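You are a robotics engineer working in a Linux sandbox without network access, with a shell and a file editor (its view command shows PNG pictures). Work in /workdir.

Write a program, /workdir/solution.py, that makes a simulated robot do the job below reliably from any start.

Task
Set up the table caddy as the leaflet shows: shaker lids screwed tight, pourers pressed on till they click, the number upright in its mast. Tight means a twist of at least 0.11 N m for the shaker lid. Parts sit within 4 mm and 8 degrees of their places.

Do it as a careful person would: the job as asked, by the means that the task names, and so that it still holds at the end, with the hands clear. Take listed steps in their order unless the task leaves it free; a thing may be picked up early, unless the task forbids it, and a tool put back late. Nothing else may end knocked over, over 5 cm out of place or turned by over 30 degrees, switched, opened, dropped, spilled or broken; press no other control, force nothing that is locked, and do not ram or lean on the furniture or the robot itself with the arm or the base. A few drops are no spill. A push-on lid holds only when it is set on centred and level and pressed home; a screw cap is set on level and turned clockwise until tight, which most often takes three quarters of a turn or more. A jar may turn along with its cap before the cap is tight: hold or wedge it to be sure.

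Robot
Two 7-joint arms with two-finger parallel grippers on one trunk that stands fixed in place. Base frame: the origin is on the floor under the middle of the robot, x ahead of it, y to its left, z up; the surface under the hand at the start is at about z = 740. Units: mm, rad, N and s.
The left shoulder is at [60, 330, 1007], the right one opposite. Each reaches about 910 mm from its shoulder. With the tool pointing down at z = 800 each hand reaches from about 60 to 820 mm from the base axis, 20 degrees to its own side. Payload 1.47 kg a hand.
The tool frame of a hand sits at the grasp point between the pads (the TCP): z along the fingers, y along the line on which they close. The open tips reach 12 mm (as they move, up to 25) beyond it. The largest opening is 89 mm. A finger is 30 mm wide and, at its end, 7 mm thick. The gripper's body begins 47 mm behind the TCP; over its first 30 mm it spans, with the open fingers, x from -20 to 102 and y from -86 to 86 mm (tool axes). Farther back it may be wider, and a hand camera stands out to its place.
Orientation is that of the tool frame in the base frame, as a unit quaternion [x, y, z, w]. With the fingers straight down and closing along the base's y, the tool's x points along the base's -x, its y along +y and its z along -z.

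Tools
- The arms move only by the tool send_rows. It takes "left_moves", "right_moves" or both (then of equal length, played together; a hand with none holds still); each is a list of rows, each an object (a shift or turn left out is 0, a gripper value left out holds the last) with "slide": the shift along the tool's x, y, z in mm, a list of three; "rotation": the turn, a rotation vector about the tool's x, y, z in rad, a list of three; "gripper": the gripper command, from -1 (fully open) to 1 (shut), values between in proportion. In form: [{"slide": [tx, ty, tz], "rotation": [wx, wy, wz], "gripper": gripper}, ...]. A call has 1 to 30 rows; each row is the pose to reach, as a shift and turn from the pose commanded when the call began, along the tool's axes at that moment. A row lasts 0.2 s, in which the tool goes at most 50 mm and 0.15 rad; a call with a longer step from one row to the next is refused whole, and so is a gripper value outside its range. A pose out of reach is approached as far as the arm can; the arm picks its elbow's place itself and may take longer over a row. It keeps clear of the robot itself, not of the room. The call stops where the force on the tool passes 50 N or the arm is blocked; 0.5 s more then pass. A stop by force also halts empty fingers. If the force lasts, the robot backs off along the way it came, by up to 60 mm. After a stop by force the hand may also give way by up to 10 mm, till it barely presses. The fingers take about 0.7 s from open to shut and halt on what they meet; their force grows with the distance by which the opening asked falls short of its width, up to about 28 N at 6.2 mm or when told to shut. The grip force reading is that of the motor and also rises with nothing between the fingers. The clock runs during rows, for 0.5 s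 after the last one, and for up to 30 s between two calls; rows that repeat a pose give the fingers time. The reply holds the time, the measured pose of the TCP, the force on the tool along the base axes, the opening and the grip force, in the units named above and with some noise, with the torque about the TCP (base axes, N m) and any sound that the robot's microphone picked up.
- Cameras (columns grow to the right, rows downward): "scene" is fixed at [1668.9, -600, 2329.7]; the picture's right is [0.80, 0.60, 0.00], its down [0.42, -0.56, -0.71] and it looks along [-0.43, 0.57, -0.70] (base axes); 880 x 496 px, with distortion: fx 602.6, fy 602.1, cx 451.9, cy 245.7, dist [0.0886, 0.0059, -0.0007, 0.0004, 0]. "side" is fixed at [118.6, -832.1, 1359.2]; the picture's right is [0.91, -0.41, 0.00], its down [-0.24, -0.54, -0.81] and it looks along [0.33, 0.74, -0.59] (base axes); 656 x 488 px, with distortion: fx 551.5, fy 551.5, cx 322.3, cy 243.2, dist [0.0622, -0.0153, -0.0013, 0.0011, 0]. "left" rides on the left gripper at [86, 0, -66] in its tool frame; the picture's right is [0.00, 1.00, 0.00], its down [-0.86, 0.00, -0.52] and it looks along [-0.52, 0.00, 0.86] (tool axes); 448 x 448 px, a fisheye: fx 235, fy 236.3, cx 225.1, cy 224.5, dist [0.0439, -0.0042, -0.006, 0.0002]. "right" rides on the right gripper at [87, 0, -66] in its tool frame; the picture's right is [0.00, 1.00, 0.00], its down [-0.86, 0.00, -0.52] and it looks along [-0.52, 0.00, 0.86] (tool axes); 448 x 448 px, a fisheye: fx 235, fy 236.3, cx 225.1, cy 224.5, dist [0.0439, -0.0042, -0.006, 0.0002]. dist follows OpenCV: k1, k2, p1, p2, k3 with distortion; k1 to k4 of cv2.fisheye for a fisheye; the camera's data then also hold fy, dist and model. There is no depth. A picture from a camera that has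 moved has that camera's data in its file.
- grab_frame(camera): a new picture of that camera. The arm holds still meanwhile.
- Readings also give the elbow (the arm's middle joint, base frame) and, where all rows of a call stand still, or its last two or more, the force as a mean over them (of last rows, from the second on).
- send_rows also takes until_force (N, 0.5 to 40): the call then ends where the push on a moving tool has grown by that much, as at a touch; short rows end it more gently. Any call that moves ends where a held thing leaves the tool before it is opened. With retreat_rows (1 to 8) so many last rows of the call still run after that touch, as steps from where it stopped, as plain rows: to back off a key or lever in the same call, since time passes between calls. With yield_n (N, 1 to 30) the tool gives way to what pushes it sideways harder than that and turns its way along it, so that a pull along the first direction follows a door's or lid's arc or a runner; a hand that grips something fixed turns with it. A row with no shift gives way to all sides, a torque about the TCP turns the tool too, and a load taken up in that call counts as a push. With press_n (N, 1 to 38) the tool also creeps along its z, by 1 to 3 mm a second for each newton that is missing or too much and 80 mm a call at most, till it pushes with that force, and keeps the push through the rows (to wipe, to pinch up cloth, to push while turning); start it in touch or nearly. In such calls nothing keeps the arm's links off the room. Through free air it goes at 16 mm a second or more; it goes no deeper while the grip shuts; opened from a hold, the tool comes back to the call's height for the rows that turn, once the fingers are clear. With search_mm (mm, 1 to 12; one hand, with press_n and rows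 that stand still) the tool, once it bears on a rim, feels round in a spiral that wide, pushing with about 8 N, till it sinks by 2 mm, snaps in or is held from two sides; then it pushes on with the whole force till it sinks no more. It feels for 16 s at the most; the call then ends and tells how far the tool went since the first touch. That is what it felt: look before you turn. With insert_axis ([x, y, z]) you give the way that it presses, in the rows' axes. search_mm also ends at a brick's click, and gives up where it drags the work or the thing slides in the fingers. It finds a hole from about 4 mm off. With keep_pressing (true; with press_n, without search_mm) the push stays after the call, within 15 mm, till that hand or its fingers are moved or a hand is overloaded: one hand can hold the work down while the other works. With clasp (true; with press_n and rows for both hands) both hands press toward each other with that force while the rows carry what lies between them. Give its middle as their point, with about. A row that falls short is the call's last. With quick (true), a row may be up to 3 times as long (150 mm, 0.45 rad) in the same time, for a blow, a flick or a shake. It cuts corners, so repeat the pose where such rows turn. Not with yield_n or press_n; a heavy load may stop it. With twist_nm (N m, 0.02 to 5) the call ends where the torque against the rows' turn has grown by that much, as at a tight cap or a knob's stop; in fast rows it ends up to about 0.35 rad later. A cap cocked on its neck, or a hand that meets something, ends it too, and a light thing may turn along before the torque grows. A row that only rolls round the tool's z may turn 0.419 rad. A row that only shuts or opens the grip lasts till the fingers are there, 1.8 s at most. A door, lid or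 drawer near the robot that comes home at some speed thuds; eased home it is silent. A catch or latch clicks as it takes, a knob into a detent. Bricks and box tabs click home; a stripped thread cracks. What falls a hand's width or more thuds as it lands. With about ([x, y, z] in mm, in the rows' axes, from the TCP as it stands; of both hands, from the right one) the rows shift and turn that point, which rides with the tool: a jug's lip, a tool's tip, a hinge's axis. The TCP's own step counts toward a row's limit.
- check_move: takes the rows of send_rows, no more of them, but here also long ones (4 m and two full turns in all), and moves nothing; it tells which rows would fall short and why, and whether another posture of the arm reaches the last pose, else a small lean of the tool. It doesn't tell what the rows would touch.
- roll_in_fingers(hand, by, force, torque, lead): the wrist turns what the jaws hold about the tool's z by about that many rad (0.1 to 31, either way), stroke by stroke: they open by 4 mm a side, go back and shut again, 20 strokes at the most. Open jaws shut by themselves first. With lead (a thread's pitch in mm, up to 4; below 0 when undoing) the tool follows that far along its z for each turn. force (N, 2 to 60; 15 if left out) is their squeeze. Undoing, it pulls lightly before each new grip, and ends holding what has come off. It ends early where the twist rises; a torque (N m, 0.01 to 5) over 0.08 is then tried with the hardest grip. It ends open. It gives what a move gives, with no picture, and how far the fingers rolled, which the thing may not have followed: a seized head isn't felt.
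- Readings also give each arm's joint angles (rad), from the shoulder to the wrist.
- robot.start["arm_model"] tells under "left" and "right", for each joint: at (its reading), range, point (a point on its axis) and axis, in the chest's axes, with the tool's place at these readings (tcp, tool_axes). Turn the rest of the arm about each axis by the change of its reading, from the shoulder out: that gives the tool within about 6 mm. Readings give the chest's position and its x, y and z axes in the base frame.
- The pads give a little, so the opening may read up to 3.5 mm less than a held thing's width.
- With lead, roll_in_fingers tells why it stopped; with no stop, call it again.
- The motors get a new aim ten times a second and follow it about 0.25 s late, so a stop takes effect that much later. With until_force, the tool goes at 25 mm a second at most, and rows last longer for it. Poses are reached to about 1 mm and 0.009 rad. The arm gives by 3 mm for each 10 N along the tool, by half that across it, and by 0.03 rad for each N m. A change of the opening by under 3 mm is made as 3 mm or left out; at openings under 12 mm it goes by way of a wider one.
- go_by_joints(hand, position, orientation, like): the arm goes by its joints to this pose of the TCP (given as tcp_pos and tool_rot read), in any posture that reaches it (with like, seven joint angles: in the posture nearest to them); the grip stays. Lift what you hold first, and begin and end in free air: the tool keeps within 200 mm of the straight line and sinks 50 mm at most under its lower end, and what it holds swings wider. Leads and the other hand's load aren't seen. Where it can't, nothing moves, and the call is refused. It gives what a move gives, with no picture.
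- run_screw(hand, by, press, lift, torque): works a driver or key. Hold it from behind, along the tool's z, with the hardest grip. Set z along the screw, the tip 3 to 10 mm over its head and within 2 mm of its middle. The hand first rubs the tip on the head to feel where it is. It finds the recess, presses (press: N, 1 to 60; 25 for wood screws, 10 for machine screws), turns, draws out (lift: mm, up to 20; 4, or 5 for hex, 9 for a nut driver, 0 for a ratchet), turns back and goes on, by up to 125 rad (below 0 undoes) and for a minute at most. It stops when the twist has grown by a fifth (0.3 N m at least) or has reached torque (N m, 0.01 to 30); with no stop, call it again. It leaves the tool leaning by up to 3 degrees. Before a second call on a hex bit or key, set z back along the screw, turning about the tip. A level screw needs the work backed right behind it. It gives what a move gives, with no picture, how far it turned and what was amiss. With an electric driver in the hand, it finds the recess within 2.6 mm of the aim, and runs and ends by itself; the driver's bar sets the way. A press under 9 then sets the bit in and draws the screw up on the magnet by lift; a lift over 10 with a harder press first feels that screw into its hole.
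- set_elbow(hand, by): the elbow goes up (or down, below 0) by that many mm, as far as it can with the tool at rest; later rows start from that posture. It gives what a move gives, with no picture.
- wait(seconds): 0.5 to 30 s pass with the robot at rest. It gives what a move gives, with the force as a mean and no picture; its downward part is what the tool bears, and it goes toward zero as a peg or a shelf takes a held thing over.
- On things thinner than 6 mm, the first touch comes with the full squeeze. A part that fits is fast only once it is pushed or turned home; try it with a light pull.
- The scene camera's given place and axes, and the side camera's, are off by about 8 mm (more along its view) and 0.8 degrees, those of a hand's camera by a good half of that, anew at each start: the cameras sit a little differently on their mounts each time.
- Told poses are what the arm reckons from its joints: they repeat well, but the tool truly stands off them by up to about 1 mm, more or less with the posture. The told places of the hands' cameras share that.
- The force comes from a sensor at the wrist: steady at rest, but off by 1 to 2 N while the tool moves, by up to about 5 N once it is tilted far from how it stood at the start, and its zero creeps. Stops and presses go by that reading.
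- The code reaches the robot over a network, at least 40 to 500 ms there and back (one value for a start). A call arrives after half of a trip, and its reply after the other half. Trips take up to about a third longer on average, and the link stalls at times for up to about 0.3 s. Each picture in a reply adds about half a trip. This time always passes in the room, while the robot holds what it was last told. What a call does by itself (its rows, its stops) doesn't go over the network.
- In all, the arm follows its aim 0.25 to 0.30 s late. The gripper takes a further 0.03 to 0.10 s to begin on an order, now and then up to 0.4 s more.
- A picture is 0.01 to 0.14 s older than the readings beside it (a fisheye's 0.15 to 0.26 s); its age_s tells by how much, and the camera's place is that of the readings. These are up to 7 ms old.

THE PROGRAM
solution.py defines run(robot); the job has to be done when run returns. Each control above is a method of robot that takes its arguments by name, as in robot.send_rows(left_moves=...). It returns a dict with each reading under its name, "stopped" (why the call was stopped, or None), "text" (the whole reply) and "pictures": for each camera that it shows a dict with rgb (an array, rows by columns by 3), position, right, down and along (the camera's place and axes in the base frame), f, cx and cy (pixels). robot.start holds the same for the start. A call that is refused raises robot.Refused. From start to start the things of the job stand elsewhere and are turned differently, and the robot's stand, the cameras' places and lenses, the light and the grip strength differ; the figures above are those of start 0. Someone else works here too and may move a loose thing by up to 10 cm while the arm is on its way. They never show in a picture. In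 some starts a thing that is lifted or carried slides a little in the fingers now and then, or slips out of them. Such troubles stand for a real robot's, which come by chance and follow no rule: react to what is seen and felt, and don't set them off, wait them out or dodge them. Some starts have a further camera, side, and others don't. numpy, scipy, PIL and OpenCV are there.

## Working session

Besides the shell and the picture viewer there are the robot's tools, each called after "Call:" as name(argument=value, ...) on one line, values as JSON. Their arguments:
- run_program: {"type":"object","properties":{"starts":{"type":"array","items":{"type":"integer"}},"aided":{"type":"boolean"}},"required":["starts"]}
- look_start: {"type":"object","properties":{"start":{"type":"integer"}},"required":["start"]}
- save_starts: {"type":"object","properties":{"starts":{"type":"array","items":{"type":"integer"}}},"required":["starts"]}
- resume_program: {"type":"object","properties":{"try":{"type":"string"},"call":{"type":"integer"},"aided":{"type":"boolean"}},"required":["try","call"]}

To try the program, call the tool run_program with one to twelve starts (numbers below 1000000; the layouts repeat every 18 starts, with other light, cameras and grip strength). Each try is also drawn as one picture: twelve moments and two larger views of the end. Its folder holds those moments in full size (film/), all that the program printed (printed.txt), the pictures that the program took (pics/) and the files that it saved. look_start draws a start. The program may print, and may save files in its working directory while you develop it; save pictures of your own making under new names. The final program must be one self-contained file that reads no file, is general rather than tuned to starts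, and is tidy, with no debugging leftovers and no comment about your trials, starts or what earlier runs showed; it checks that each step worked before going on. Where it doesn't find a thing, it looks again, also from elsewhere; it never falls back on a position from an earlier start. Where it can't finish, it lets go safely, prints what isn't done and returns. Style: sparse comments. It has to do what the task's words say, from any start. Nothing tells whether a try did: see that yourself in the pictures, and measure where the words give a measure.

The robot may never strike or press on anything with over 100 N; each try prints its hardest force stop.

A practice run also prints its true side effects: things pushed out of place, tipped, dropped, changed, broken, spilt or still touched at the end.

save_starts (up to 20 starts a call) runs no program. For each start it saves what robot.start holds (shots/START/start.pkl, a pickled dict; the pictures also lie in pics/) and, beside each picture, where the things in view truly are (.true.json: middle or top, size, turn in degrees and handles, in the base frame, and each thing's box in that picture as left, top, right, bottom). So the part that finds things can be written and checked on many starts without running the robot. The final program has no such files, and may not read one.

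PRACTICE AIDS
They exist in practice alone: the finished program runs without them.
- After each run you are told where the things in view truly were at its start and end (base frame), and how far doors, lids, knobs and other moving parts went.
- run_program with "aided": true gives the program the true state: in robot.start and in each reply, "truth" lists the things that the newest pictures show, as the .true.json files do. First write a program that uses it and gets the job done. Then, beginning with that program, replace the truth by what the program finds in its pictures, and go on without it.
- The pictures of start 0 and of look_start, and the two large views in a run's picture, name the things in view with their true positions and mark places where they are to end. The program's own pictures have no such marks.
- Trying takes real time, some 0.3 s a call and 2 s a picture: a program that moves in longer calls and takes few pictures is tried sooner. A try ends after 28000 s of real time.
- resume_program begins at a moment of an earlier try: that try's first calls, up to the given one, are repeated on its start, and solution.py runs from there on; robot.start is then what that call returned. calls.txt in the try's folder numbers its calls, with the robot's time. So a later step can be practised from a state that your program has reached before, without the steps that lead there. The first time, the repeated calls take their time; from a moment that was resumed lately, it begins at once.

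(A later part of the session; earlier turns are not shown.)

```bash
cd /workdir && cat src/80_job.py
```

```text
# ---------------------------------------------------------------- the steps of the leaflet

ATTEMPTS = 8
DOUBTS = 0.14, 0.0, 0.07, 0.14
CAP_TOP = 19.7
PITCH = 4.0
TIGHT = 0.18
CANT = 11 * DEG
PIVOT = 12.0
GIVE = np.array([0.25, 0.25, 0.35])


class Job(Worker):
    def sink(self, hand, pose, force, by=3.0, step=2.5):
        """Lowers the held thing till it bears; returns how far above the pose it then is."""
        hand.line_to(raised(pose, -by), step, until_force=force)
        return hand.tcp[2] - pose[2]

    def goal(self, name, base, **manner):
        return Goal(SEATS[name][base], self.scene.get(base), **manner)

    def feel_in(self, hand, pose):
        """Lowers the held thing into a hole, feeling round for it if it lands on the rim."""
        mast = hand.held.kind == 'mast'
        if self.sink(hand, pose, 4, 20 if mast else 4) > 5:
            hand.search()
        # How high the mast sits in the fingers is hard to see, so its socket is felt.
        return hand.tcp[2] - pose[2] < 18 and self.caught(hand) if mast else hand.tcp[2] - pose[2] < 5

    def confirm(self, hand, goal):
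        """Lets go and checks in a picture that the thing sits in its place."""
        thing = self.let_go(hand, goal.base)
        thing.position, thing.frame = goal.place, goal.base.frame
        view = hand.look()
        self.scene.measure(self.scene.get('caddy'), [view], 6)
        if self.scene.shown(thing, [view]) < SEATED:
            raise Trouble(f'the {thing.name} does not sit in its place')

    def insert(self, things, goal, offsets=(0, 0, 0, 0)):
        move = self.fetch(things, goal)
        hand, caddy = move.hand, self.scene.get('caddy')
        for doubt, offset in zip(DOUBTS, offsets):
            pose = self.bring(hand, goal, move.set_yaw, doubt + 0.12 * (move.thing.kind == 'mast' and doubt > 0))
            if offset:
                pose = shifted(pose, offset * heading(pose[3]))
                hand.move(raised(pose, goal.rise))
            if self.feel_in(hand, pose) and self.scene.still_there(caddy, hand.look()):
                return self.confirm(hand, goal)
            hand.move(raised(pose, goal.rise), 8)
        hand.misses.append(pose)
        raise Trouble(f'the {move.thing.name} does not go in')

    def seat_jar(self, name):
        self.insert([self.scene.get(name)], self.goal(name, 'caddy', rise=36))

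    def seat_mast(self, name):
        self.insert([self.scene.get(name)], self.goal(name, 'caddy', turns=(0, PI), rise=36), (0, 0, 7, -7))

    def screw_lid(self, name):
        goal = self.goal('lid', name, rise=22, back=40, sweep=4)
        hand = self.grip_again(goal) if self.scene.on(goal.base) else self.set_lid_on(goal)
        self.tighten(hand, goal)
        goal.base.closed = True
        self.confirm(hand, goal)

    def set_lid_on(self, goal):
        move = self.fetch(self.scene.loose('lid'), goal)
        hand = move.hand
        for doubt in DOUBTS:
            pose = self.bring(hand, goal, move.set_yaw, doubt)
            if 2 < self.sink(hand, pose, 4, 0, 1.5) < 9.5:
                return hand
            hand.move(raised(pose, goal.rise), 8)
        raise Trouble('the lid does not sit on the neck')

    def grip_again(self, goal):
        """Grips a lid that is on its jar but not yet tight."""
        lid = self.scene.on(goal.base)[0]
        move = self.choose([lid], goal)
        if not move:
            raise Trouble('the lid is out of reach')
        self.seize(replace(move, yaw=move.set_yaw))
        self.scene.measure_held(move.hand, move.hand.look())
        goal.base.position = np.r_[lid.position[:2], goal.base.position[2]]
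        return move.hand

    def stroke_range(self, hand, goal):
        """The yaws between which the hand can turn about the lid, clockwise."""
        costs = set_costs(hand, hand.opening, hand.hold, replace(goal, sweep=0, back=0, rise=0), self.obstacles(hand))
        here = int(np.abs(wrap(YAWS - hand.pose[3])).argmin())
        costs, rolls = np.roll(costs, -here), np.roll(hand.posture(goal.pose(hand.hold, YAWS))[2], -here)
        fine = costs <= costs[np.arange(-goal.sweep, 1)].max() + 0.8
        ahead, behind = (int(np.argmin(np.r_[[fine[k * way] and abs(rolls[k * way] - rolls[0]) < 2.6 for k in range(1, 13)], False])) for way in (-1, 1))
        ahead = max(ahead, goal.sweep)
        yaw = hand.pose[3]
        return yaw + min(behind, 14 - ahead) * 10 * DEG, yaw - ahead * 10 * DEG

    def best_cant(self, hand, goal, first, last):
        """The yaw from which the lid is best drawn tight, and the way to cant its jar for that."""
        across, others = self.scene.get('caddy').frame[:, 1], self.obstacles(hand, goal.base)

        def cost(option):
            yaw, way = option
            ends = np.array([canted(goal.pose(hand.hold, end), goal.base.point(z=PIVOT), way, CANT) for end in (yaw, yaw - 33 * DEG)])
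            return np.minimum(hand.strain(ends), 50).sum() + 8 * np.exp(-hand.gaps(ends, others, WIDTHS['lid']) / 6).sum()

        return min(product(np.arange(first, last + 33 * DEG, -10 * DEG), (across, -across)), key=cost)

    def tighten(self, hand, goal):
        """Runs the lid down its thread stroke by stroke, then draws it tight."""
        lid, hold, yaw = hand.held, hand.hold, hand.pose[3]
        first, last = self.stroke_range(hand, goal)
        final, way = self.best_cant(hand, goal, first, last)
        height, rest, snug = lid.position[2] - goal.place[2], None, False

        def helix(angle):
            return raised(goal.pose(hold, angle), max(height - PITCH * max(yaw - angle, 0) / (2 * PI), 0))

        for _ in range(26):
            hand.call([{'gripper': 1}] + hand.rows([raised(helix(yaw), -1.0 if snug else -2.5)] * 2))
            hand.held = lid
            if snug:
                twist = self.draw_tight(hand, goal, [helix(angle) for angle in np.arange(yaw, last, -3 * DEG)[:12]], way, rest)
                if twist > TIGHT:
                    if height > 4:
                        raise Trouble('the lid jams before it is down')
                    return
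                snug = twist > 0.07
            else:
                stroke = [raised(helix(angle), -2.5) for angle in np.linspace(yaw, last, int((yaw - last) / 0.11) + 2)]
                stopped = hand.call(hand.rows(stroke[1:]), twist_nm=0.1)
                down = height - PITCH * (yaw - last) / (2 * PI) < -0.5
                snug = bool(stopped) or down or rest is not None and self.twist(hand, rest) > 0.07
            here = hand.near(helix(last + 1))[3]
            height, yaw = height - PITCH * (yaw - here) / (2 * PI), here
            hand.held, lid.base = None, goal.base
            hand.grip(WIDTHS['lid'] + 13)
            start = min(final, first) if snug else first
            while hand.follow([helix(angle) for angle in np.linspace(here, start, int(abs(start - here) / 0.13) + 2)]):
                here = hand.near(helix(last + 1))[3]
                first = start = here - 20 * DEG
                if first < last + 25 * DEG:
                    raise Trouble('the hand cannot turn back')
            yaw, rest = start, hand.wrench
        raise Trouble('the lid does not get tight')

    def twist(self, hand, rest):
        """The torque against a clockwise turn, about the held thing's own axis."""
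        load = hand.wrench - rest
        return (load[3:] + np.cross(hand.tcp - hand.held.position, load[:3]) / 1000) @ hand.held.frame[:, 2]

    def draw_tight(self, hand, goal, poses, way, rest):
        """Cants the jar till it jams in its well, turns the lid on in small steps and returns the greatest twist."""
        pivot, shift, twist = goal.base.point(z=PIVOT), np.zeros(3), 0.0
        for share, pose in [(share, poses[0]) for share in (0.35, 0.65, 0.85, 1)] + [(1, pose) for pose in poses]:
            if hand.follow([shifted(canted(pose, pivot, way, share * CANT), shift)]):
                break
            twist = max(twist, self.twist(hand, rest) if pose is not poses[0] else 0)
            if twist > TIGHT:
                break
            excess = hand.force - rest[:3] - 3.5 * UP + 4.5 * way
            shift = np.clip(shift + np.clip(GIVE * excess, -1.5, 1.5), [-8, -8, -3], [8, 8, 4])
        pose = pose + [0, 0, 0, 2 * DEG, 0]
        hand.follow([shifted(canted(pose, pivot, way, part * share * CANT), part * shift) for part in np.linspace(1, 0, 6)])
        return twist

    def press_pourer(self, name):
        jar = self.scene.get(name)
        for hand in self.hands:
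            hand.clicks = 0
        try:
            if not self.scene.on(jar):
                self.insert(self.scene.loose('pourer'), self.goal('pourer', name, rise=30))
            if not any(hand.clicks for hand in self.hands):
                self.press_home(self.scene.on(jar)[0])
        finally:
            jar.closed = any(hand.clicks for hand in self.hands)

    def press_home(self, pourer):
        """Presses on the cap with the fingertips on both sides of the spout, harder step by step, till it clicks."""
        options = []
        for hand, lean in product(self.hands, np.r_[LEANS, -32 * DEG, -42 * DEG]):
            poses = pressing(pourer.point(z=CAP_TOP), YAWS, lean)
            costs = pick_costs(hand, poses, 28, 45, self.scene.but(pourer, pourer.base))
            costs += 3 * abs(lean) + np.abs(wrap(YAWS - hand.pose[3])) / 5
            options.append((costs.min() + np.linalg.norm(hand.tcp - pourer.position) / 500, hand, YAWS[costs.argmin()], lean))
        _, hand, yaw, lean = min(options, key=lambda option: option[0])
        self.use(hand)
        hand.grip(pourer.jaws)
        self.go(hand, raised(pressing(pourer.point(z=CAP_TOP), yaw, lean), 45))
        view = hand.look()
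        self.scene.measure(self.scene.get('caddy'), [view])
        self.scene.measure(pourer, [view], 5)
        hand.grip(13)
        pose, rest = pressing(pourer.point(z=CAP_TOP), yaw, lean), hand.force
        if abs(self.sink(hand, pose, 4, 4, 2) - 1) < 4.5:
            pose = start = hand.pose
            for _ in range(18):
                load = hand.force - rest
                pose = shifted(pose, np.clip(GIVE * (load - 48 * UP), -2.5, 2.5))
                if hand.clicks or load[2] > 41 or hand.tcp[2] < start[2] - 6 or hand.follow([pose]):
                    break
        hand.line_to(raised(hand.pose, 8), 8)
        hand.move(raised(hand.pose, 40), 12)
        if not hand.clicks:
            raise Trouble('the pourer does not click')

    def slot_card(self, name):
        goal = self.goal(name, 'mast', turns=(0, PI), rise=32, back=45)
        move = self.fetch([self.scene.get(name)], goal)
        hand = move.hand
        for doubt, overshoot in zip(DOUBTS, (2.5, 5, 0.5, 7)):
            pose = self.bring(hand, goal, move.set_yaw, doubt / 2)
            if self.enter_slot(hand, goal, pose, overshoot) and self.sink(hand, pose, 3, 4, 1.0) < 5 and self.caught(hand):
                return self.confirm(hand, goal)
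            hand.move(raised(hand.pose, 22), 8)
        raise Trouble('the card does not go into the slot')

    def enter_slot(self, hand, goal, pose, overshoot):
        """Dips one corner of the card into the slot, takes up the mast's play with it and swings the card upright."""
        way = min(1, -1, key=lambda way: hand.strain(pose + [0, 0, 20, 0, way * 14 * DEG]))
        along, across = heading(pose[3]) * way, heading(pose[3] + PI / 2)
        corner = (goal.place - 30 * along - pose[:3]) @ tool_of(pose)

        def tipped(tilt, inset, depth):
            lean = pose[4] + way * tilt * DEG
            place = goal.place + (inset - 30) * along + aside * across + (13 - depth) * UP
            return np.r_[place - axes(pose[3], lean) @ corner, pose[3], lean]

        for aside in 0, 0.9, -0.9, 1.8, -1.8:
            hand.move(tipped(14, 9, -14), 10)
            hand.move(tipped(14, 9, -6), 3)
            aside += (tipped(14, 9, -6)[:3] - hand.tcp) @ across
            if self.sink(hand, tipped(14, 9, 6), 2, 0, 0.8) < 2.5:
                hand.follow(between(tipped(14, 9, 6), tipped(11, -overshoot, 6), 1.5)
                            + between(tipped(11, -overshoot, 6), tipped(0, -overshoot, 6), 0.7), until_force=5)
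                return abs(hand.pose[4] - pose[4]) < 1.5 * DEG
        return False

    def caught(self, hand):
        """Whether the held card meets the slot on both of its faces; it is left midway between these touches."""
        pose, touches = raised(hand.pose, 1.5), []
        for side in 1, -1:
            if hand.line_to(shifted(pose, 15 * side * hand.tool[:, 1]), 2, until_force=2):
                touches.append(hand.tcp - pose[:3])
        hand.move(shifted(pose, sum(touches) / 2 if len(touches) == 2 else 0), 3)
        return len(touches) == 2

    def steps(self):
        """The steps still to do, in their order."""
        seated = {thing.name for thing in self.scene.things if thing.seated}
        closed = {thing.name for thing in self.scene.things if thing.closed}
        groups = (('{} shaker in its well', self.seat_jar, SHAKERS, seated), ('lid tight on the {}', self.screw_lid, SHAKERS, closed),
                  ('{} cruet in its well', self.seat_jar, CRUETS, seated), ('pourer clicked onto the {}', self.press_pourer, CRUETS, closed),
                  ('{} in its socket', self.seat_mast, ['mast'], seated), ('number {} in the mast', self.slot_card, ['card'], seated))
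        return [(title.format(name), step, name) for title, step, names, done in groups for name in names if name not in done]

    def inspect(self):
        """Checks from three sides that all parts sit in the caddy."""
        caddy = self.scene.get('caddy')
        hand = self.hands[int(caddy.position[1] < 0)]
        self.use(hand)
        self.go(hand, (min(caddy.position[0] - 60, 540), caddy.position[1], 1020, 0, 10 * DEG))
        hand.grip(OPEN)
        views = []
        for aside, yaw in (-90, 40), (0, 0), (90, -40):
            self.go(hand, (min(caddy.position[0] - 60, 540), caddy.position[1] + aside, 1020, yaw * DEG, 10 * DEG))
            views.append(hand.look())
        self.scene.measure(caddy, views)
        for thing in self.scene.things:
            if thing.base and not self.scene.on(thing) and self.scene.shown(thing, views) < SEATED:
                thing.base.closed = False
                raise Lost(thing)

    def clear(self, keep=()):
        """Lifts both hands clear, after putting back what they hold unless it is of a kind to keep."""
        for hand in self.hands:
            if hand.held and hand.held.base:
                self.let_go(hand, hand.held.base)
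            if hand.tcp[2] < 950:
                hand.line_to(raised(hand.pose, 45), 15)
            if hand.held and hand.held.kind not in keep:
                self.put_back(hand)

    def attempt(self, action, *arguments):
        try:
            action(*arguments)
        except (Trouble, self.hands[0].robot.Refused) as trouble:
            print('Trouble:', trouble)
            return False
        return True

    def set_up(self, attempt):
        self.clear(keep=FLAT)
        if not any(hand.held for hand in self.hands):
            self.survey(attempt)
        for _, step, name in self.steps():
            step(name)
        self.inspect()

    def work(self):
        """Tries till all is done, or till the same step has failed too often."""
        failures, left = 0, np.inf
        while failures < ATTEMPTS and not self.attempt(self.set_up, failures):
            failures = failures + 1 if len(self.steps()) >= left else 1
            left = min(left, len(self.steps()))
        self.attempt(self.clear)
        for hand in self.hands:
            if hand.held:
                self.attempt(self.lay_down, hand)
            self.attempt(self.park, hand)
        if failures == ATTEMPTS:
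            print('Not done:', '; '.join([title for title, _, _ in self.steps()] + ['final check']))

    def lay_down(self, hand):
        """Lowers the held thing right where it is till it bears, and lets go."""
        hand.line_to(raised(hand.pose, TABLE - hand.tcp[2]), 5, until_force=3)
        self.let_go(hand, None)


def run(robot):
    Job(robot).work()
```

```bash
cd /workdir && cat src/30_models.py src/35_find.py
```

```text
# ---------------------------------------------------------------- shapes, each as the edges seen from an eye

CADDY_TOP = TABLE + 32
WELLS = {'cheese': (-68, -35), 'chili': (0, -35), 'herbs': (68, -35), 'oil': (-68, 37), 'vinegar': (68, 37)}
SHAKERS, CRUETS = ('cheese', 'chili', 'herbs'), ('oil', 'vinegar')
JARS, FLAT = ('shaker', 'cruet'), ('mast', 'card')
SOCKET = (0, 37)
# Where a part can sit: on what, and where its foot then is.
SEATS = {**{jar: {'caddy': (*well, 8)} for jar, well in WELLS.items()},
         'lid': dict.fromkeys(SHAKERS, (0, 0, 62)), 'pourer': dict.fromkeys(CRUETS, (0, 0, 94)),
         'mast': {'holder': (-45, 0, 5), 'caddy': (*SOCKET, 8)}, 'card': {'holder': (40, 0, 5), 'mast': (0, 0, 128)}}
CADDY_RIM = np.vstack([oblong(210, 140, 32, step=5), oblong(21, 13, 32, SOCKET)]
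                      + [ring(25 if jar in SHAKERS else 22, 32, well, 4) for jar, well in WELLS.items()])
LID_HOLES = [(0, 0)] + [tuple(10.5 * heading(k * PI / 4)[:2]) for k in range(8)]


def facing(edges, eye, side=1):
    return edges[side * np.einsum('ni,ni->n', np.cross(edges[:, 1], UP), eye - edges[:, 0]) > 0]


def silhouette(corners, eye, step=2.0):
    """Outline of the convex body with these corners."""
    rays = corners - eye
    along = rays.mean(0) / np.linalg.norm(rays.mean(0))
    across = np.linalg.svd(along[None])[2][1:]
    order = cv2.convexHull((rays @ across.T / (rays @ along)[:, None]).astype(np.float32), returnPoints=False)[:, 0]
    return np.vstack([line(a, b, step) for a, b in zip(corners[order], corners[np.roll(order, -1)])])


def round_body(*profile):
    return np.vstack([ring(radius, z)[:, 0] for radius, z in profile])


def block(length, width, low, high):
    return np.array([(a * length / 2, b * width / 2, z) for a in (-1, 1) for b in (-1, 1) for z in (low, high)])


def flanks(profile, eye):
    edges = silhouette(round_body(*profile), eye)
    return edges[np.abs(edges[:, 1, 2]) > 0.3]


LID_BODY = round_body((23.5, 0), (23.5, 13), (22, 16), (15, 18))
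LABELS = {'shaker': (24.15, 22, 50), 'cruet': (21.15, 33.6, 67.6)}
FILLINGS = {'shaker': round_body((21.5, 4), (21.2, 52), (18.2, 63), (18, 66.5)),
            'cruet': round_body((18.5, 3.5), (18.7, 71.5), (12, 82.5))}


def caddy_shape(eye):
    return np.vstack([CADDY_RIM, facing(oblong(210, 140, step=10), eye)])


def label_shape(eye, kind):
    radius, low, high = LABELS[kind]
    borders = [facing(ring(radius, z, step=2), eye) for z in (low, high)]
    return np.vstack(borders + [flanks([(radius, low), (radius, high)], eye)])


def shaker_shape(eye):
    return np.vstack([ring(18.35, 66.5, step=1.5), label_shape(eye, 'shaker')])


def cruet_shape(eye):
    shoulder = [facing(ring(21, 71), eye, -1)] if eye[2] > 83 + 2 * np.hypot(*eye[:2]) else []
    return np.vstack([ring(12.5, 83, step=1.5), label_shape(eye, 'cruet')] + shoulder)


def lying_jar_shape(eye, kind):
    _, low, high = LABELS[kind]
    filling = silhouette(FILLINGS[kind], eye)
    return np.vstack([filling[(filling[:, 0, 2] < low - 1) | (filling[:, 0, 2] > high + 1)], label_shape(eye, kind)])


def lid_shape(eye):
    return np.vstack([ring(2.3, 18.3, hole) for hole in LID_HOLES] + [silhouette(LID_BODY, eye, 3)])


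def cup_shape(eye):
    """A lid that is not upright."""
    rim = [ring(22.5, step=3)] if eye[2] < 0 else []
    return np.vstack(rim + [silhouette(LID_BODY, eye, 3)])


def pourer_shape(eye):
    return np.vstack([silhouette(round_body((14.8, 0), (14.8, 15.6), (9.3, 19.7)), eye), flanks([(3.2, 24), (2.1, 42)], eye)])


def end_edges(eye, x, width, heights):
    """The short edges across a flat thing's near end, densely, as they alone tell where it is along its length."""
    x = np.copysign(x, eye[0])
    return [line((x, -width / 2, z), (x, width / 2, z), width / 9) for z in heights if abs(eye[0]) > abs(x) + 2 * abs(eye[1])]


def mast_shape(eye):
    post = np.vstack([silhouette(block(20, 12, 0, 123), eye, 3), *end_edges(eye, 10, 10, [0])])
    rays = eye - post[:, 0]
    by_head = post[:, 0] + rays * (141 - post[:, 0, 2:]) / np.maximum(rays[:, 2:], 1)
    slot = [oblong(62, 4, 141, step=2)] if eye[2] > 141 + 2 * abs(eye[1]) else []
    return np.vstack([silhouette(block(68, 12, 123, 141), eye), *end_edges(eye, 34, 10, (123, 141)), *slot,
                      post[(post[:, 0, 2] < 121) & (np.abs(by_head[:, :2]) > (34, 6)).any(1)]])


def card_shape(eye):
    return np.vstack([silhouette(block(60, 3, 0, 62), eye), *end_edges(eye, 30, 2, (0, 62))])


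def holder_shape(eye):
    return np.vstack([oblong(160, 50, 22, step=4), facing(oblong(160, 50, step=8), eye)])


def standing(z, yaw=0.0):
    return lambda v: (np.array([v[0], v[1], z]), spin(v[2] if len(v) > 2 else yaw))


def resting(kind, pitch=0):
    """A part on the counter: the place of its grip point and its yaw."""
    def pose(values):
        yaw = values[2] if len(values) > 2 else 0.0
        frame = spin(yaw + PI / 2) @ Rotation.from_rotvec([pitch * DEG, 0, 0]).as_matrix() if pitch else spin(yaw)
        foot = values[:2] - GRIP_HEIGHT[kind] * frame[:2, 2]
        return np.r_[foot, TABLE + RESTS[kind][pitch]], frame
    return pose


def leaflet_shape(eye):
    return oblong(420, 300.7, step=8)[..., [0, 2, 1]] + [(0, 0, 150.3), (0, 0, 0)]


def leaning(values):
    """The leaflet's face: the middle of its lower edge and the way it runs."""
    return np.array([*values[:2], TABLE]), spin(values[2]) @ Rotation.from_rotvec([-28.2 * DEG, 0, 0]).as_matrix()


SHAPES = {'caddy': caddy_shape, 'shaker': shaker_shape, 'cruet': cruet_shape, 'lid': lid_shape, 'pourer': pourer_shape,
          'mast': mast_shape, 'card': card_shape, 'holder': holder_shape, 'leaflet': leaflet_shape}
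# Upright prisms in a thing's own axes: half length, half width, corner radius, bottom, top.
SOLIDS = {'caddy': [(105, 70, 0, 0, 32)], 'shaker': [(24, 24, 24, 0, 57), (21, 21, 21, 57, 74)],
          'cruet': [(21, 21, 21, 0, 85), (13, 13, 13, 85, 107)], 'lid': [(23.5, 23.5, 23.5, 0, 18)],
          'pourer': [(15, 15, 15, 0, 19), (3, 3, 3, 19, 42)], 'mast': [(10, 6, 0, 0, 123), (34, 6, 0, 123, 141)],
          'card': [(30, 1.5, 0, 0, 62)], 'holder': [(80, 25, 0, 0, 22)], 'leaflet': [(210, 40, 0, -50, 301)],
          'shelf': [(300, 900, 0, 85, 135), (220, 900, 0, 135, 700)], 'cabinet': [(225, 350, 0, -50, 190)],
          'hand': [(90, 90, 90, -20, 300)]}
WIDTHS = {'shaker': 48, 'cruet': 41.5, 'lid': 46.7, 'pourer': 29.8, 'mast': 12, 'card': 3}
GRIP_HEIGHT = {'shaker': 51, 'cruet': 70, 'lid': 7, 'pourer': 8, 'mast': 130, 'card': 48}
# How a part can rest: the angle of its axis from the upright in degrees, and the height of its foot then.
RESTS = {'shaker': {0: 0, 90: 24}, 'cruet': {0: 0, 90: 21}, 'lid': {0: 0, 90: 23.5, 180: 18.3},
         'pourer': {0: 0, 90: 15, 115: 20.2}, 'mast': {0: 0, 90: 6}, 'card': {0: 0, 90: 1.5}}


def shape_of(kind, pitch):
    if pitch and kind in JARS:
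        return lambda eye: lying_jar_shape(eye, kind)
    return cup_shape if pitch and kind == 'lid' else SHAPES[kind]


@dataclass(eq=False)
class Thing:
    name: str
    kind: str
    position: np.ndarray
    frame: np.ndarray
    base: object = None
    closed: bool = False

    @property
    def pitch(self):
        """The angle of the rest that is nearest to how it is now."""
        return max(RESTS.get(self.kind, [0]), key=lambda pitch: -abs(np.cos(pitch * DEG) - self.frame[2, 2]))

    @property
    def seated(self):
        return bool(self.base) and self.base.kind != 'holder'

    @property
    def lying(self):
        return 0 < self.pitch < 180

    @property
    def yaw(self):
        way = self.frame[:, 2 if self.lying else 0]
        return np.arctan2(way[1], way[0])

    @property
    def width(self):
        """Between the jaws; a flat thing that lies is gripped by its ends."""
        return 2 * SOLIDS[self.kind][-1][0] if self.kind in FLAT and self.lying else WIDTHS[self.kind]

    @property
    def sway(self):
        """The offset of the grip of a thing that leans sideways in its slot; the shutting jaws set it upright."""
        across = heading(self.yaw + PI / 2)
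        return GRIP_HEIGHT[self.kind] * (self.frame[:, 2] @ across) * across

    @property
    def jaws(self):
        return min(self.width + (24 if self.kind in FLAT else 19) + 2 * np.linalg.norm(self.sway), OPEN)

    def point(self, x=0.0, y=0.0, z=0.0):
        return self.position + self.frame @ [x, y, z]

    def distance(self, points):
        local = (points - self.point(y=40 if self.kind == 'leaflet' else 0)) @ self.frame
        x, y, z = np.abs(local[..., 0]), np.abs(local[..., 1]), local[..., 2]
        distances = [beyond(beyond(x - length + radius, y - width + radius) - radius, np.maximum(low - z, z - high))
                     for length, width, radius, low, high in SOLIDS[self.kind]]
        return np.min(distances, 0)


def beyond(a, b):
    return np.sqrt(np.maximum(a, 0) ** 2 + np.maximum(b, 0) ** 2) + np.minimum(np.maximum(a, b), 0)


# ---------------------------------------------------------------- finding things

def redness(colour):
    return np.log((colour[..., 0] + 0.05) / (colour[..., 1] + 0.05))


def yellowness(colour):
    return np.log((colour[..., 1] + 0.05) / (colour[..., 2] + 0.05))


def black(colour):
    return (colour.max(-1) < 0.45) & (np.abs(redness(colour)) < 0.2)


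def showing(views, point):
    return [view for view in views if view.colours(point[None])[1].all()] or views


def nearest_views(views, point, count=5):
    point = np.array(point, float)
    return sorted(showing(views, point), key=lambda view: np.linalg.norm((view.eye - point) * [1, 1, 0.5]))[:count]


def jar_name(views, jar, kind):
    """Tells a jar by the colour of its label, in the pictures that face it best."""
    radius, heights = {'shaker': (24, (26, 29, 43, 46)), 'cruet': (21, (37, 40, 61, 64))}[kind]
    middle = jar.position + np.mean(heights) * jar.frame[:, 2]

    def size(view):
        eye = (view.eye - middle) @ jar.frame
        return np.hypot(*eye[:2]) / (eye @ eye)

    samples = [np.zeros((1, 3))]
    for view in sorted(showing(views, middle), key=size)[-5:]:
        eye = (view.eye - middle) @ jar.frame
        near_side = radius * heading(np.arctan2(eye[1], eye[0]) + np.linspace(-0.7, 0.7, 9))
        colour, free = view.colours(jar.position + np.vstack([near_side + z * UP for z in heights]) @ jar.frame.T)
        samples.append(colour[free])
    colour = np.median(np.vstack(samples), 0)
    red, yellow, light = redness(colour), yellowness(colour), colour.mean()
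    if kind == 'cruet':
        return 'oil' if yellow > 0.6 else 'vinegar' if red > 0.25 and light < 0.42 else None
    return 'chili' if red > 0.4 else 'herbs' if red < -0.16 else 'cheese' if light > 0.36 and yellow < 0.3 else None


def share(views, found, points, test):
    """The share of a thing's points whose colour passes the test."""
    colours = (view.colours(found.position + points @ found.frame.T) for view in views)
    passed = np.hstack([test(colour)[free] for colour, free in colours])
    return passed.sum() / max(len(passed), 1)


def name_of(views, found, kind):
    """What a thing of this kind is by its colours; None if they do not suit it."""
    if kind in JARS:
        return jar_name(views, found, kind)
    if kind == 'mast':
        post = line((0, 0, 10), (0, 0, 135))[:, 0]
        return kind if share(nearest_views(views, found.position), found, post, black) > 0.5 else None
    if kind == 'card':
        bands = [line((-26, y, 55), (26, y, 55))[:, 0] for y in (-2.5, -1.5, 1.5, 2.5)]
        red = max(share([view], found, band, lambda colour: redness(colour) > 0.2)
                  for view in nearest_views(views, found.position) for band in bands)
        return kind if red > 0.5 else None
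    return kind


def hole_depth(views, found):
    """How much darker a lid's holes are than the metal on both sides of them."""
    holes = np.array([(*hole, 18.3) for hole in LID_HOLES])
    around = holes + 4.2 * heading(np.arange(6) * PI / 3)[:, None]
    depths = []
    for view in views:
        colour, free = view.colours(found.position + np.vstack([holes[None], around]) @ found.frame.T)
        shade = np.log(colour.mean(2) + 0.1)
        depths += list(((shade[1:4] + shade[4:]).min(0) / 2 - shade[0])[free.all(0)])
    return np.median(depths) if len(depths) > 5 else 0.0


def fit_lid(views, pose, start, span, hidden=None):
    """Fits a lid whose turn is the last of the values; the score includes the darkness of its holes."""
    fits = [fit(views, lid_shape, pose, [*start, turn * DEG], [*span, 8 * DEG], hidden) for turn in (-15, 0, 15)]
    for found in fits:
        found.score += np.clip(2 * hole_depth(views, found) - 0.2, -0.3, 0.15)
    return max(fits, key=score_of)


def fit_pourer(views, place, span):
    fits = [fit(views, pourer_shape, resting('pourer'), place, (span, span))]
    for pose in resting('pourer', 90), resting('pourer', 115):
        turned = [fit(views, pourer_shape, pose, [*place, turn * PI / 4], (span, span, PI / 8)) for turn in range(8)]
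        found = fit(views, pourer_shape, pose, max(turned, key=score_of).values, (2, 2, 6 * DEG))
        past_tip = fit(views, lambda eye: flanks([(2.5, 50), (2.5, 75)], eye), pose, found.values, (1.5, 1.5, DEG))
        fits.append(replace(found, score=found.score + min(0.25 - past_tip.score, 0)))
    best = max(fits, key=score_of)
    best.score += min(share(views, best, ring(7, 8)[:, 0], black) - 0.6, 0)
    return best


def score_of(found):
    return found.score


def best_turn(plan, yaws, score, count=1):
    best, best_yaw = -np.inf, 0.0
    for yaw in yaws:
        scores = score(spin(yaw))
        best, best_yaw = np.maximum(best, scores), np.where(scores > best, yaw, best_yaw)
    return [np.r_[plan.points[cell][:2], best_yaw[cell]] for cell, _ in plan.peaks(best, count, 40)]


def turns_from(before):
    """The yaws to try for a thing; one that was seen before is not turned end for end."""
    return before.yaw + np.arange(-90, 90, 3) * DEG if before else np.arange(0, 360, 3) * DEG


def find_caddy(views, before=None):
    plan = Plan(views, CADDY_TOP, 3.0)
    wood = plan.share(lambda c: (redness(c) > 0.12) & (redness(c) < 0.6) & (yellowness(c) > 0))
    yellow = plan.share(lambda c: yellowness(c) > 0.4)
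    inside = np.vstack([oblong(210 - 2 * k, 140 - 2 * k)[:, 0] for k in (5, 15, 30)])
    outside, tag = oblong(245, 175)[:, 0], line((-88, 4, 0), (-48, 4, 0))[:, 0]
    return best_turn(plan, turns_from(before), lambda turn: (
        plan.match(CADDY_RIM @ turn.T) + 0.15 * plan.mean(yellow, tag @ turn.T)
        + 0.4 * (plan.mean(wood, inside @ turn.T) - plan.mean(wood, outside @ turn.T))))[0]


def find_holder(views, taken, before=None):
    """The holder's x axis runs from the mast to the card."""
    dark = Plan(views, TABLE + 146).share(black)
    rim, card = (Plan(views, TABLE + z) for z in (22, 67))
    free, laden = ~taken(rim.points), 0.0 if before else 0.5
    bar, around = oblong(60, 6, centre=(-45, 0))[:, 0], oblong(96, 40, centre=(-45, 0))[:, 0]
    places = best_turn(rim, turns_from(before), lambda turn: free * (
        rim.match(oblong(160, 50) @ turn.T) + laden * card.match(oblong(60, 3, centre=(40, 0)) @ turn.T)
        + laden * (rim.mean(dark, bar @ turn.T) - rim.mean(dark, around @ turn.T))), 5 if before else 1)
    return max((fit(nearest_views(views, [*place[:2], TABLE]), holder_shape, standing(TABLE), place, (6, 6, 4 * DEG))
                for place in places), key=score_of)


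def find_corner(views):
    """The counter's near right corner."""
    plan = Plan(views, TABLE, 4.0)
    x, y = plan.points[0, :, 0], plan.points[:, 0, 1]
    front = x[np.argmax(plan.edges.real[y > -450].mean(0) * (x < 560))]
    end = y[np.argmin(plan.edges.real[:, (x > front) & (x < front + 350)].mean(1) * (y < -450))]
    return np.array([front, end, TABLE])


def find_leaflet(views):
    plan = Plan(views, TABLE, 4.0, BACK)
    paper = plan.share(lambda c: (yellowness(c) < -0.05) & (c.mean(-1) > 0.55))
    edge, behind, before = (line((-200, y, 0), (200, y, 0)) for y in (0, 20, -20))
    ends = np.vstack([line((x, 10, 0), (x, 40, 0))[:, 0] for x in (-225, 225)])
    places = best_turn(plan, np.arange(-120, -59, 2) * DEG, lambda turn: (
        plan.match(edge @ turn.T) + plan.mean(paper, behind[:, 0] @ turn.T) - plan.mean(paper, before[:, 0] @ turn.T)
        - 0.2 * plan.mean(paper, ends @ turn.T)), 3)
    return max((fit(views, leaflet_shape, leaning, place, (8, 30, 2 * DEG)) for place in places), key=score_of)


def find_loose(views, kind, taken):
    """Jars, lids or pourers on the counter as (name, fit); taken tells which places other things fill."""
    plan = Plan(views, TABLE + (66.4 if kind in JARS else 15))
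    if kind == 'cruet':
        score = (plan.match(ring(21.1)) + Plan(views, TABLE + 83).match(ring(12.4))) / 2
    elif kind == 'pourer':
        light = plan.share(lambda c: c.mean(-1) > 0.5)
        score = plan.mean(plan.share(black), round_body((2, 0), (5, 0), (8, 0))) + plan.mean(light, ring(28)[:, 0]) - 1
    else:
        score = plan.match(ring(18.3 if kind == 'shaker' else 22.7))
    found = []
    for cell, strength in plan.peaks(np.where(taken(plan.points), -1, score), 7, 30):
        place = plan.points[cell][:2]
        near = nearest_views(views, plan.points[cell], 4)
        if kind == 'lid':
            best = fit_lid(near[:3], standing(TABLE), place, (4, 4))
        elif kind == 'pourer':
            best = fit_pourer(near, place, 5)
        else:
            best = fit(near, SHAPES[kind], standing(TABLE), place, (6, 6))
        found.append((name_of(views, best, kind), replace(best, score=0.7 * best.score + 0.3 * strength)))
    return found


def find_fallen(views, kind, taken):
    """Like find_loose, for the rests in which a part only ends up by falling."""
    found = []
    for pitch in [pitch for pitch in RESTS[kind] if pitch or kind in FLAT]:
        pose, shape = resting(kind, pitch), shape_of(kind, pitch)
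        position, frame = pose(np.zeros(3))
        outline = placed(shape(((TABLE + 600) * UP - position) @ frame), position, frame)
        middle = outline[:, 0, 0].mean()
        outline[:, 0, 0] -= middle
        plan = Plan(views, np.percentile(outline[:, 0, 2], 25 if pitch == 90 else 75))
        free = ~taken(plan.points)
        yaws = np.arange(0, 360 if pitch < 180 else 1, 7.5) * DEG
        for x, y, yaw in best_turn(plan, yaws, lambda turn: free * plan.match(outline @ turn.T), 9):
            near = nearest_views(views, (x, y, TABLE + 20), 4)
            ways = [(yaw, 0)]
            if pitch == 90:
                ways = product(yaw + np.arange(4) * PI / 2, [0]) if kind == 'card' else product((yaw, yaw + PI), (-13, 0, 13))
            fits = [fit(near, shape, pose, [x, y, way] + (shift - middle) * heading(way), (7, 7, 9 * DEG)) for way, shift in ways]
            best = max(fits, key=lambda one: one.score + (kind == 'card' and bool(name_of(near, one, kind))))
            if not taken(best.position + GRIP_HEIGHT[kind] * best.frame[:, 2]):
                plainness = 0.15 if kind == 'lid' and pitch == 90 else 0.06
                best.score = best.score * min(best.seen / 1.5, 1) - plainness
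                found.append((name_of(views, best, kind), best))
    return found


def calibrate(views):
    """One camera's mounting error from its pictures of the empty caddy."""
    pose, caddy = standing(TABLE), find_caddy(views[:1])

    def fits(some, mount, reach):
        for view in some:
            view.correct(mount)
        return [fit([view], caddy_shape, pose, caddy, (reach, reach, reach / 6 * DEG)) for view in some]

    depths = np.outer(np.arange(-30, 31, 6), np.eye(6)[2])
    mount = max(depths, key=lambda mount: sum(map(score_of, fits(views[:2], mount, 18))))
    for count, reach, within in (2, 18, 3), (2, 3, 2), (3, 18, 3), (6, 12, 3), (6, 3, 2), (6, 0, 1.5):
        places = [found.values for found in fits(views[:count], mount, reach)] if reach else [caddy] * count
        marks = []
        for view, (position, frame) in zip(views, map(pose, places)):
            local = caddy_shape((view.eye - position) @ frame)
            trace = Trace(view, placed(local, position, frame), 6)
            offsets, weights = trace.nearest(within)
            marks.append((local[:, 0], trace.at + offsets[:, None] * trace.normal, trace.normal * np.sqrt(weights)[:, None]))

        def misfits(values):
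            position, frame = pose(values[:3])
            for view, (points, pixels, normals) in zip(views, marks):
                view.correct(values[3:])
                yield ((view.project(position + points @ frame.T) - pixels) * normals).sum(1)

        solved = least_squares(lambda v: np.hstack([*misfits(v), v[3:] / [8, 8, 16, 1.4, 1.4, 1.4]]),
                               np.r_[caddy, mount], loss='soft_l1', f_scale=0.2, x_scale=[1, 1, 0.01] + [1] * 6).x
        caddy, mount = solved[:3], solved[3:]
    if np.median([found.score for found in fits(views, mount, 0.6)]) < 0.58:
        raise Trouble('the pictures of the caddy do not agree')
    return mount
```

```bash
cd /workdir && cat src/60_plan.py src/25_fit.py; cat dev/x6.py; cat /tmp/d.py
```

```text
# ---------------------------------------------------------------- choosing hand and grasp

LEANS = np.array([0, 8, 16, 24, 32, -8, -16]) * DEG
HOVER = {'shaker': 55, 'cruet': 70, 'lid': 45, 'pourer': 50, 'mast': 45, 'card': 45}


@dataclass
class Goal:
    """Where a thing is to go: the place of its foot in a base's axes (or on the counter), and how it may be turned."""
    foot: np.ndarray
    base: object = None
    turns: tuple = ()
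    pitch: int = 0
    rise: float = 15.0
    back: float = 0.0
    sweep: int = 0

    @property
    def place(self):
        return self.base.point(*self.foot) if self.base else self.foot

    def yaws(self, hold):
        """The hand's yaws that give the thing one of its turns."""
        if not self.turns:
            return YAWS
        way = axes(0.0, self.lean(hold)) @ hold[1][:, 2 if self.pitch else 0]
        return np.array(self.turns) + (self.base.yaw if self.base else 0) - np.arctan2(way[1], way[0])

    def lean(self, hold):
        upright = np.arctan2(hold[1][0, 2], -hold[1][2, 2])
        return min(wrap(upright + self.pitch * DEG), wrap(upright - self.pitch * DEG), key=abs)

    def pose(self, hold, yaw):
        yaw, lean = np.broadcast_arrays(yaw, self.lean(hold))
        return np.concatenate([self.place - axes(yaw, lean) @ hold[0], yaw[..., None], lean[..., None]], -1)

    def lookout(self, pose):
        """From where the hand sees both its load and the goal."""
        return np.concatenate([pose[..., :3] + (self.rise + self.back / 2) * UP - self.back * heading(pose[..., 3]), pose[..., 3:]], -1)


def grasp(thing, yaw, lean):
    """The tool's pose for gripping a thing; for low things the fingers' lower corners just clear the counter."""
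    point = thing.point(z=GRIP_HEIGHT[thing.kind]) - thing.sway
    across, along = 0.0, {'shaker': 4, 'cruet': 4, 'mast': 9, 'card': 13}.get(thing.kind)
    if along is None or thing.pitch:
        pitch, slant = thing.pitch, lean
        if thing.kind == 'lid' and thing.lying:
            pitch, slant = 0, lean - np.copysign(PI / 2, lean)
        height = RESTS[thing.kind][pitch] + GRIP_HEIGHT[thing.kind] * np.cos(pitch * DEG)
        across = -7 * np.clip(slant / (25 * DEG), -1, 1)
        room = height - min(1.5, height / 3) - (15 - abs(across)) * abs(np.sin(slant))
        along = max(fingertip(thing.width) - room / np.cos(slant), 4)
    yaw, lean = np.broadcast_arrays(yaw, lean)
    return np.concatenate([point - axes(yaw, lean) @ [across, 0, along], yaw[..., None], lean[..., None]], -1)


def pressing(point, yaw, lean):
    """The tool's pose with the lowest edge of the fingertips across a point."""
    place = point - axes(yaw, lean) @ [-15 * np.sign(lean), 0, fingertip(13)]
    return np.stack(np.broadcast_arrays(*np.moveaxis(place, -1, 0), yaw, lean), -1)


def hold_of(thing, pose):
    tool = tool_of(pose)
    return (thing.position - pose[:3]) @ tool, tool.T @ thing.frame


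def crowding(gaps):
    things, counter = gaps[..., :-1], gaps[..., -1]
    return np.where((things.min(-1) > 2.5) & (counter > 0), 8 * np.exp(-np.maximum(things, 0) / 6).sum(-1), np.inf)


def pick_costs(hand, poses, opening, hover, things):
    levels = poses[:, None] + np.outer([0, 25, hover + 25], [0, 0, 1, 0, 0])
    return hand.strain(levels).max(1) + crowding(hand.gaps(levels, things, opening)).max(1)


def set_costs(hand, width, hold, goal, things):
    """Cost of each of the goal's yaws; with a sweep, of turning on clockwise by so many steps at least."""
    poses = goal.pose(hold, goal.yaws(hold))
    levels = np.stack([poses, raised(poses, 25), raised(poses, goal.rise + 25), goal.lookout(poses)], 1)
    others = [thing for thing in things if thing is not goal.base or thing.kind in ('caddy', 'holder')]
    strain, crowded = hand.strain(levels), crowding(hand.gaps(levels, others, width + 13))
    costs = strain.max(1) + crowded.max(1)
    if goal.sweep:
        rolls, seated = hand.posture(poses)[2], strain[:, :2].max(1) + crowded[:, :2].max(1)
        turned = [np.where(np.abs(rolls - np.roll(rolls, k)) < PI, np.roll(seated, k), np.inf) for k in range(2 * goal.sweep)]
        costs = np.maximum(costs, np.minimum(np.max(turned, 0), np.max(turned[:goal.sweep + 1], 0) + 2.5))
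    return costs


def grasp_ways(thing, goal):
    """Leans and yaws at which a thing may be gripped.  A quarter turn is made by leaning one way, then the other;
    of the things that lie, only a pourer goes straight to its seat."""
    turn = thing.pitch - goal.pitch
    if turn > 90 or turn and goal.base and thing.kind != 'pourer':
        return []
    on_end = not thing.lying and thing.kind not in FLAT
    if turn == 90:
        ways = [(lean * DEG, PI * (lean > 0)) for lean in (48, 55, 62, -28, -35) if lean > 0 or not goal.base]
    else:
        ways = product(LEANS, [0]) if on_end else product(np.r_[LEANS, -24 * DEG], (0, PI))
    return [(lean, YAWS if on_end else np.array([thing.yaw + side])) for lean, side in ways]


@dataclass
class Move:
    cost: float
    thing: Thing
    hand: Hand
    yaw: float
    lean: float
    set_yaw: float


def moves(hands, thing, goal, things):
    """All ways of taking a thing to a goal with one grasp, the best first."""
    found = []
    for hand in hands:
        for lean, yaws in grasp_ways(thing, goal):
            poses = grasp(thing, yaws, lean)
            picks = pick_costs(hand, poses, thing.jaws, HOVER[thing.kind], things)
            picks += abs(lean) * (1 if thing.pitch or thing.kind == 'pourer' else 3) + 2 * (lean < -25 * DEG)
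            if np.isfinite(picks).any():
                hold = hold_of(thing, poses[0])
                ends = goal.yaws(hold)
                costs = picks[:, None] + set_costs(hand, thing.width, hold, goal, things)
                costs += 0.2 * np.abs(wrap(yaws[:, None] - ends))
                for pick in np.argsort(costs.min(1))[:9:4]:
                    found.append(Move(costs[pick].min(), thing, hand, yaws[pick], lean, ends[costs[pick].argmin()]))
    return sorted((move for move in found if np.isfinite(move.cost)), key=lambda move: move.cost)


def pushes(hands, thing, things, inland):
    """Ways of pushing a thing to a roomy place with the shut fingertips, as (cost, hand, start, end), the best first."""
    middle, found = thing.point(z=SOLIDS[thing.kind][0][4] / 2), []
    tip = np.r_[middle[:2], max(middle[2] - 4, TABLE + 3)]
    things = [other for other in things if other.distance(middle) < 450]
    for way, length in product(YAWS, (60, 110, 170)):
        ahead = heading(way)
        track = middle + np.outer(np.linspace(0, length, 12), ahead)
        track[-1, 2] = TABLE + 12
        room = np.min([other.distance(track) for other in things], 0)
        if room.min() < min(room[0], WIDTHS[thing.kind] / 2) - 3 or room[-1] < 35 or inland(track[-1]) < 40:
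            continue
        gain = min(room[-1], 90) / 15 - max(track[-1, 0] - 600, 0) / 40
        for hand, lean, aside in product(hands, np.array([0, 24, 45, -24]) * DEG, (-5, 5)):
            course = tip + aside * heading(way + PI / 2) + np.outer(np.linspace(-30, length - 25, 5), ahead)
            poses = pressing(course[:, None], way + YAWS[::3], lean)
            poses = poses[:, np.isfinite(hand.strain(poses).max(0))]
            costs = hand.strain(poses).max(0) + crowding(hand.gaps(poses, things, 0)).max(0) - gain
            for back in (0, 12, 25, 50) if np.isfinite(costs).any() else ():
                starts = shifted(poses[0], -back * ahead)
                total = costs + pick_costs(hand, starts, 0, 50, things + [thing]) + (length + back) / 80
                found.append((total.min(), hand, starts[total.argmin()], poses[-1, total.argmin()]))
    return sorted((push for push in found if np.isfinite(push[0])), key=lambda push: push[0])


# ---------------------------------------------------------------- fitting outlines to pictures

class Trace:
    """The contrast across each point of an outline, within so many pixels of where it is expected."""

    STEP = 0.5

    def __init__(self, view, edges, reach, hidden=None):
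        self.at = view.project(edges[:, 0])
        along = view.project(edges[:, 0] + edges[:, 1]) - self.at
        along /= np.linalg.norm(along, axis=1, keepdims=True) + 1e-9
        self.normal = along[:, ::-1] * [1, -1]
        self.offsets = np.arange(-reach, reach + 0.1, self.STEP)
        across = self.at[:, None] + self.offsets[:, None] * self.normal[:, None]
        colour, free = view.read(np.array([across + side * along[:, None] for side in (-1.5, 0, 1.5)]))
        colour = colour.mean(0)
        slope = ndimage.gaussian_filter1d(colour, 1.5, axis=1, order=1, mode='nearest') / self.STEP
        level = ndimage.gaussian_filter1d(colour.mean(2), 5, axis=1, mode='nearest') + 0.15
        self.size = np.linalg.norm(slope, axis=2)
        self.free = free[1] & ~hidden(edges[:, 0], view)[:, None] if hidden else free[1]
        self.strength = self.free * self.size / (self.size + 0.07 * level)
        self.seen = self.free[:, len(self.offsets) // 2]

    def support(self, shifts):
        """Sum of the contrast met when the points are shifted by so many pixels (points by trials)."""
        ridge = self.strength - 0.6 * ndimage.uniform_filter1d(self.strength, 13, axis=1, mode='nearest')
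        cells = np.clip(np.rint((shifts - self.offsets[0]) / self.STEP).astype(int), 0, len(self.offsets) - 1)
        return np.take_along_axis(np.where(self.free, ridge, 0.1), cells, 1).sum(0)

    def nearest(self, within):
        """Offset and weight of the best edge near each point."""
        left, here, right = self.size[:, :-2], self.size[:, 1:-1], self.size[:, 2:]
        nearness = np.clip(1 - (self.offsets[1:-1] / within) ** 2, 0, 1)
        merit = (here > left) * (here >= right) * self.strength[:, 1:-1] * nearness
        rows, best = np.arange(len(merit)), merit.argmax(1)
        left, here, right = left[rows, best], here[rows, best], right[rows, best]
        fraction = np.clip(0.5 * (left - right) / np.minimum(left - 2 * here + right, -1e-9), -1, 1)
        return self.offsets[best + 1] + fraction * self.STEP, merit[rows, best] ** 2


@dataclass
class Fit:
    values: np.ndarray
    score: float
    seen: float
    position: np.ndarray
    frame: np.ndarray


def fit(views, shape, pose, start, span, hidden=None):
    """Moves a shape, standing at pose(values), onto the edges of the pictures, within start +- span."""
    values, span = np.array(start, float), np.array(span, float)

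    def trace(reach=None):
        position, frame = pose(values)
        nudged = [pose(values + nudge) for nudge in np.diag(span / 100)]
        traces, slopes = [], []
        for view in views:
            local = shape((view.eye - position) @ frame)
            edges = placed(local, position, frame)
            moved = np.stack([view.project(p + local[:, 0] @ f.T) - view.project(edges[:, 0]) for p, f in nudged], 2) * 100
            wide = reach or min(np.ceil(np.percentile(np.linalg.norm(moved, axis=1).sum(1), 90)) + 4, 70)
            traces.append(Trace(view, edges, wide, hidden))
            slopes.append(np.einsum('nik,ni->nk', moved, traces[-1].normal))
        return traces, slopes

    traces, slopes = trace()
    counts = np.clip(np.percentile(np.abs(np.vstack(slopes)), 85, axis=0) / 0.7, 1, 12000 ** (1 / len(span)) / 2)
    trials = np.stack(np.meshgrid(*[np.linspace(-1, 1, 2 * int(n) + 1) for n in counts]), -1).reshape(-1, len(span))
    support = [sum(t.support(s @ some.T) for t, s in zip(traces, slopes)) for some in np.array_split(trials, len(trials) // 1500 + 1)]
    values += span * trials[np.hstack(support).argmax()]
    for within in (3.0, 2.0, 1.5, 1.5):
        traces, slopes = trace(6)
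        offsets, weights = np.hstack([t.nearest(within) for t in traces])
        slope = np.vstack(slopes)
        values += span * np.linalg.solve(slope.T * weights @ slope + 2 * np.eye(len(span)), slope.T * weights @ offsets)
    seen = np.hstack([t.seen for t in traces])
    return Fit(values, np.sqrt(weights).sum() / max(seen.sum(), 15), seen.mean() * len(views), *pose(values))
# needs _DROPS={layout:[kinds]}, _ONLY={layout:[step names]}, _LEAN={layout:(dx,dy)}
def _which(robot):
    c=[t for t in robot.start['truth'] if t['name']=='table caddy'][0]['centre']
    return min(_CADDY,key=lambda s:np.linalg.norm(np.array(_CADDY[s])-c))
_TODROP=[]; _RNG=[]
_travel=Hand.travel
def _dropping(self,goal,things):
    t=self.held
    if t and _S.get('tag')=='bring' and t.kind in _TODROP:
        path=self.route(goal,things,load_balls(t.kind,self.hold))
        if path is not None and len(path)>3:
            _TODROP.remove(t.kind); k=int(_RNG[0].uniform(0,1)**1.5*(len(path)-2))
            if path[0,2]>self.tcp[2]+4: self.line_to(path[0])
            for i in list(range(4,k,5))+[k]*(k>0): self.swing(path[i])
            rows=self.rows([self.near(path[k+1])+(path[k+1]-self.near(path[k+1]))*s for s in (.3,.65,1)]); rows[0]['gripper']=max(1-2*(self.opening+12)/OPEN,-1); self.held=None; t.base=None
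            note('DROP',t.name,path[k]); self.call(rows); self.call([{}]*6); self.look()
            n=_NM.get(t.name,t.name if t.kind=='pourer' else t.name+' '+t.kind); c=[x for x in _S['truth'] if x['name']==n]
            if c: x=min(c,key=lambda x:np.linalg.norm((x['centre']-path[k][:3])[:2])); note('DROP at',np.array(x['centre']),'tilt',x['tilt'])
            raise Trouble('dropped')
    return _travel(self,goal,things)
Hand.travel=_dropping
def _run(robot):
    global ATTEMPTS
    w=_which(robot); _TODROP.extend(_DROPS.get(w,())); _RNG.append(np.random.default_rng(w+_SEED)); job=Job(robot); ATTEMPTS=7
    if w in _ONLY:
        steps=Job.steps; Job.steps=lambda s:[x for x in steps(s) if any(o in x[0] for o in _ONLY[w])]
    if w in _LEAN:
        job.survey(0); m=job.scene.get('mast'); move=job.choose([m],job.goal('mast','caddy',turns=(0,PI),rise=36)); job.seize(move); h=move.hand; p=h.pose
        way=m.frame@[*_LEAN[w],0]; foot=m.point(z=8)
        h.follow([canted(p,foot,way,a*DEG) for a in np.arange(1,9.1,1)]); h.held=None; h.grip(60); h.move(raised(h.pose,60)); h.look()
        note('DROP lean',[(x['centre'],x['tilt']) for x in _S['truth'] if x['name']=='number mast'])
    job.work()
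_SEED=0
_DROPS={0:['card','card'],2:['mast','card'],3:['mast','mast','card'],5:['mast','card','card'],6:['mast','mast'],8:['mast','card'],10:['card','card'],15:['mast','mast','card']}
_ONLY={k:['mast'] for k in _DROPS}
_LEAN={0:(0,1),10:(1,0),2:(-1,-1)}
```

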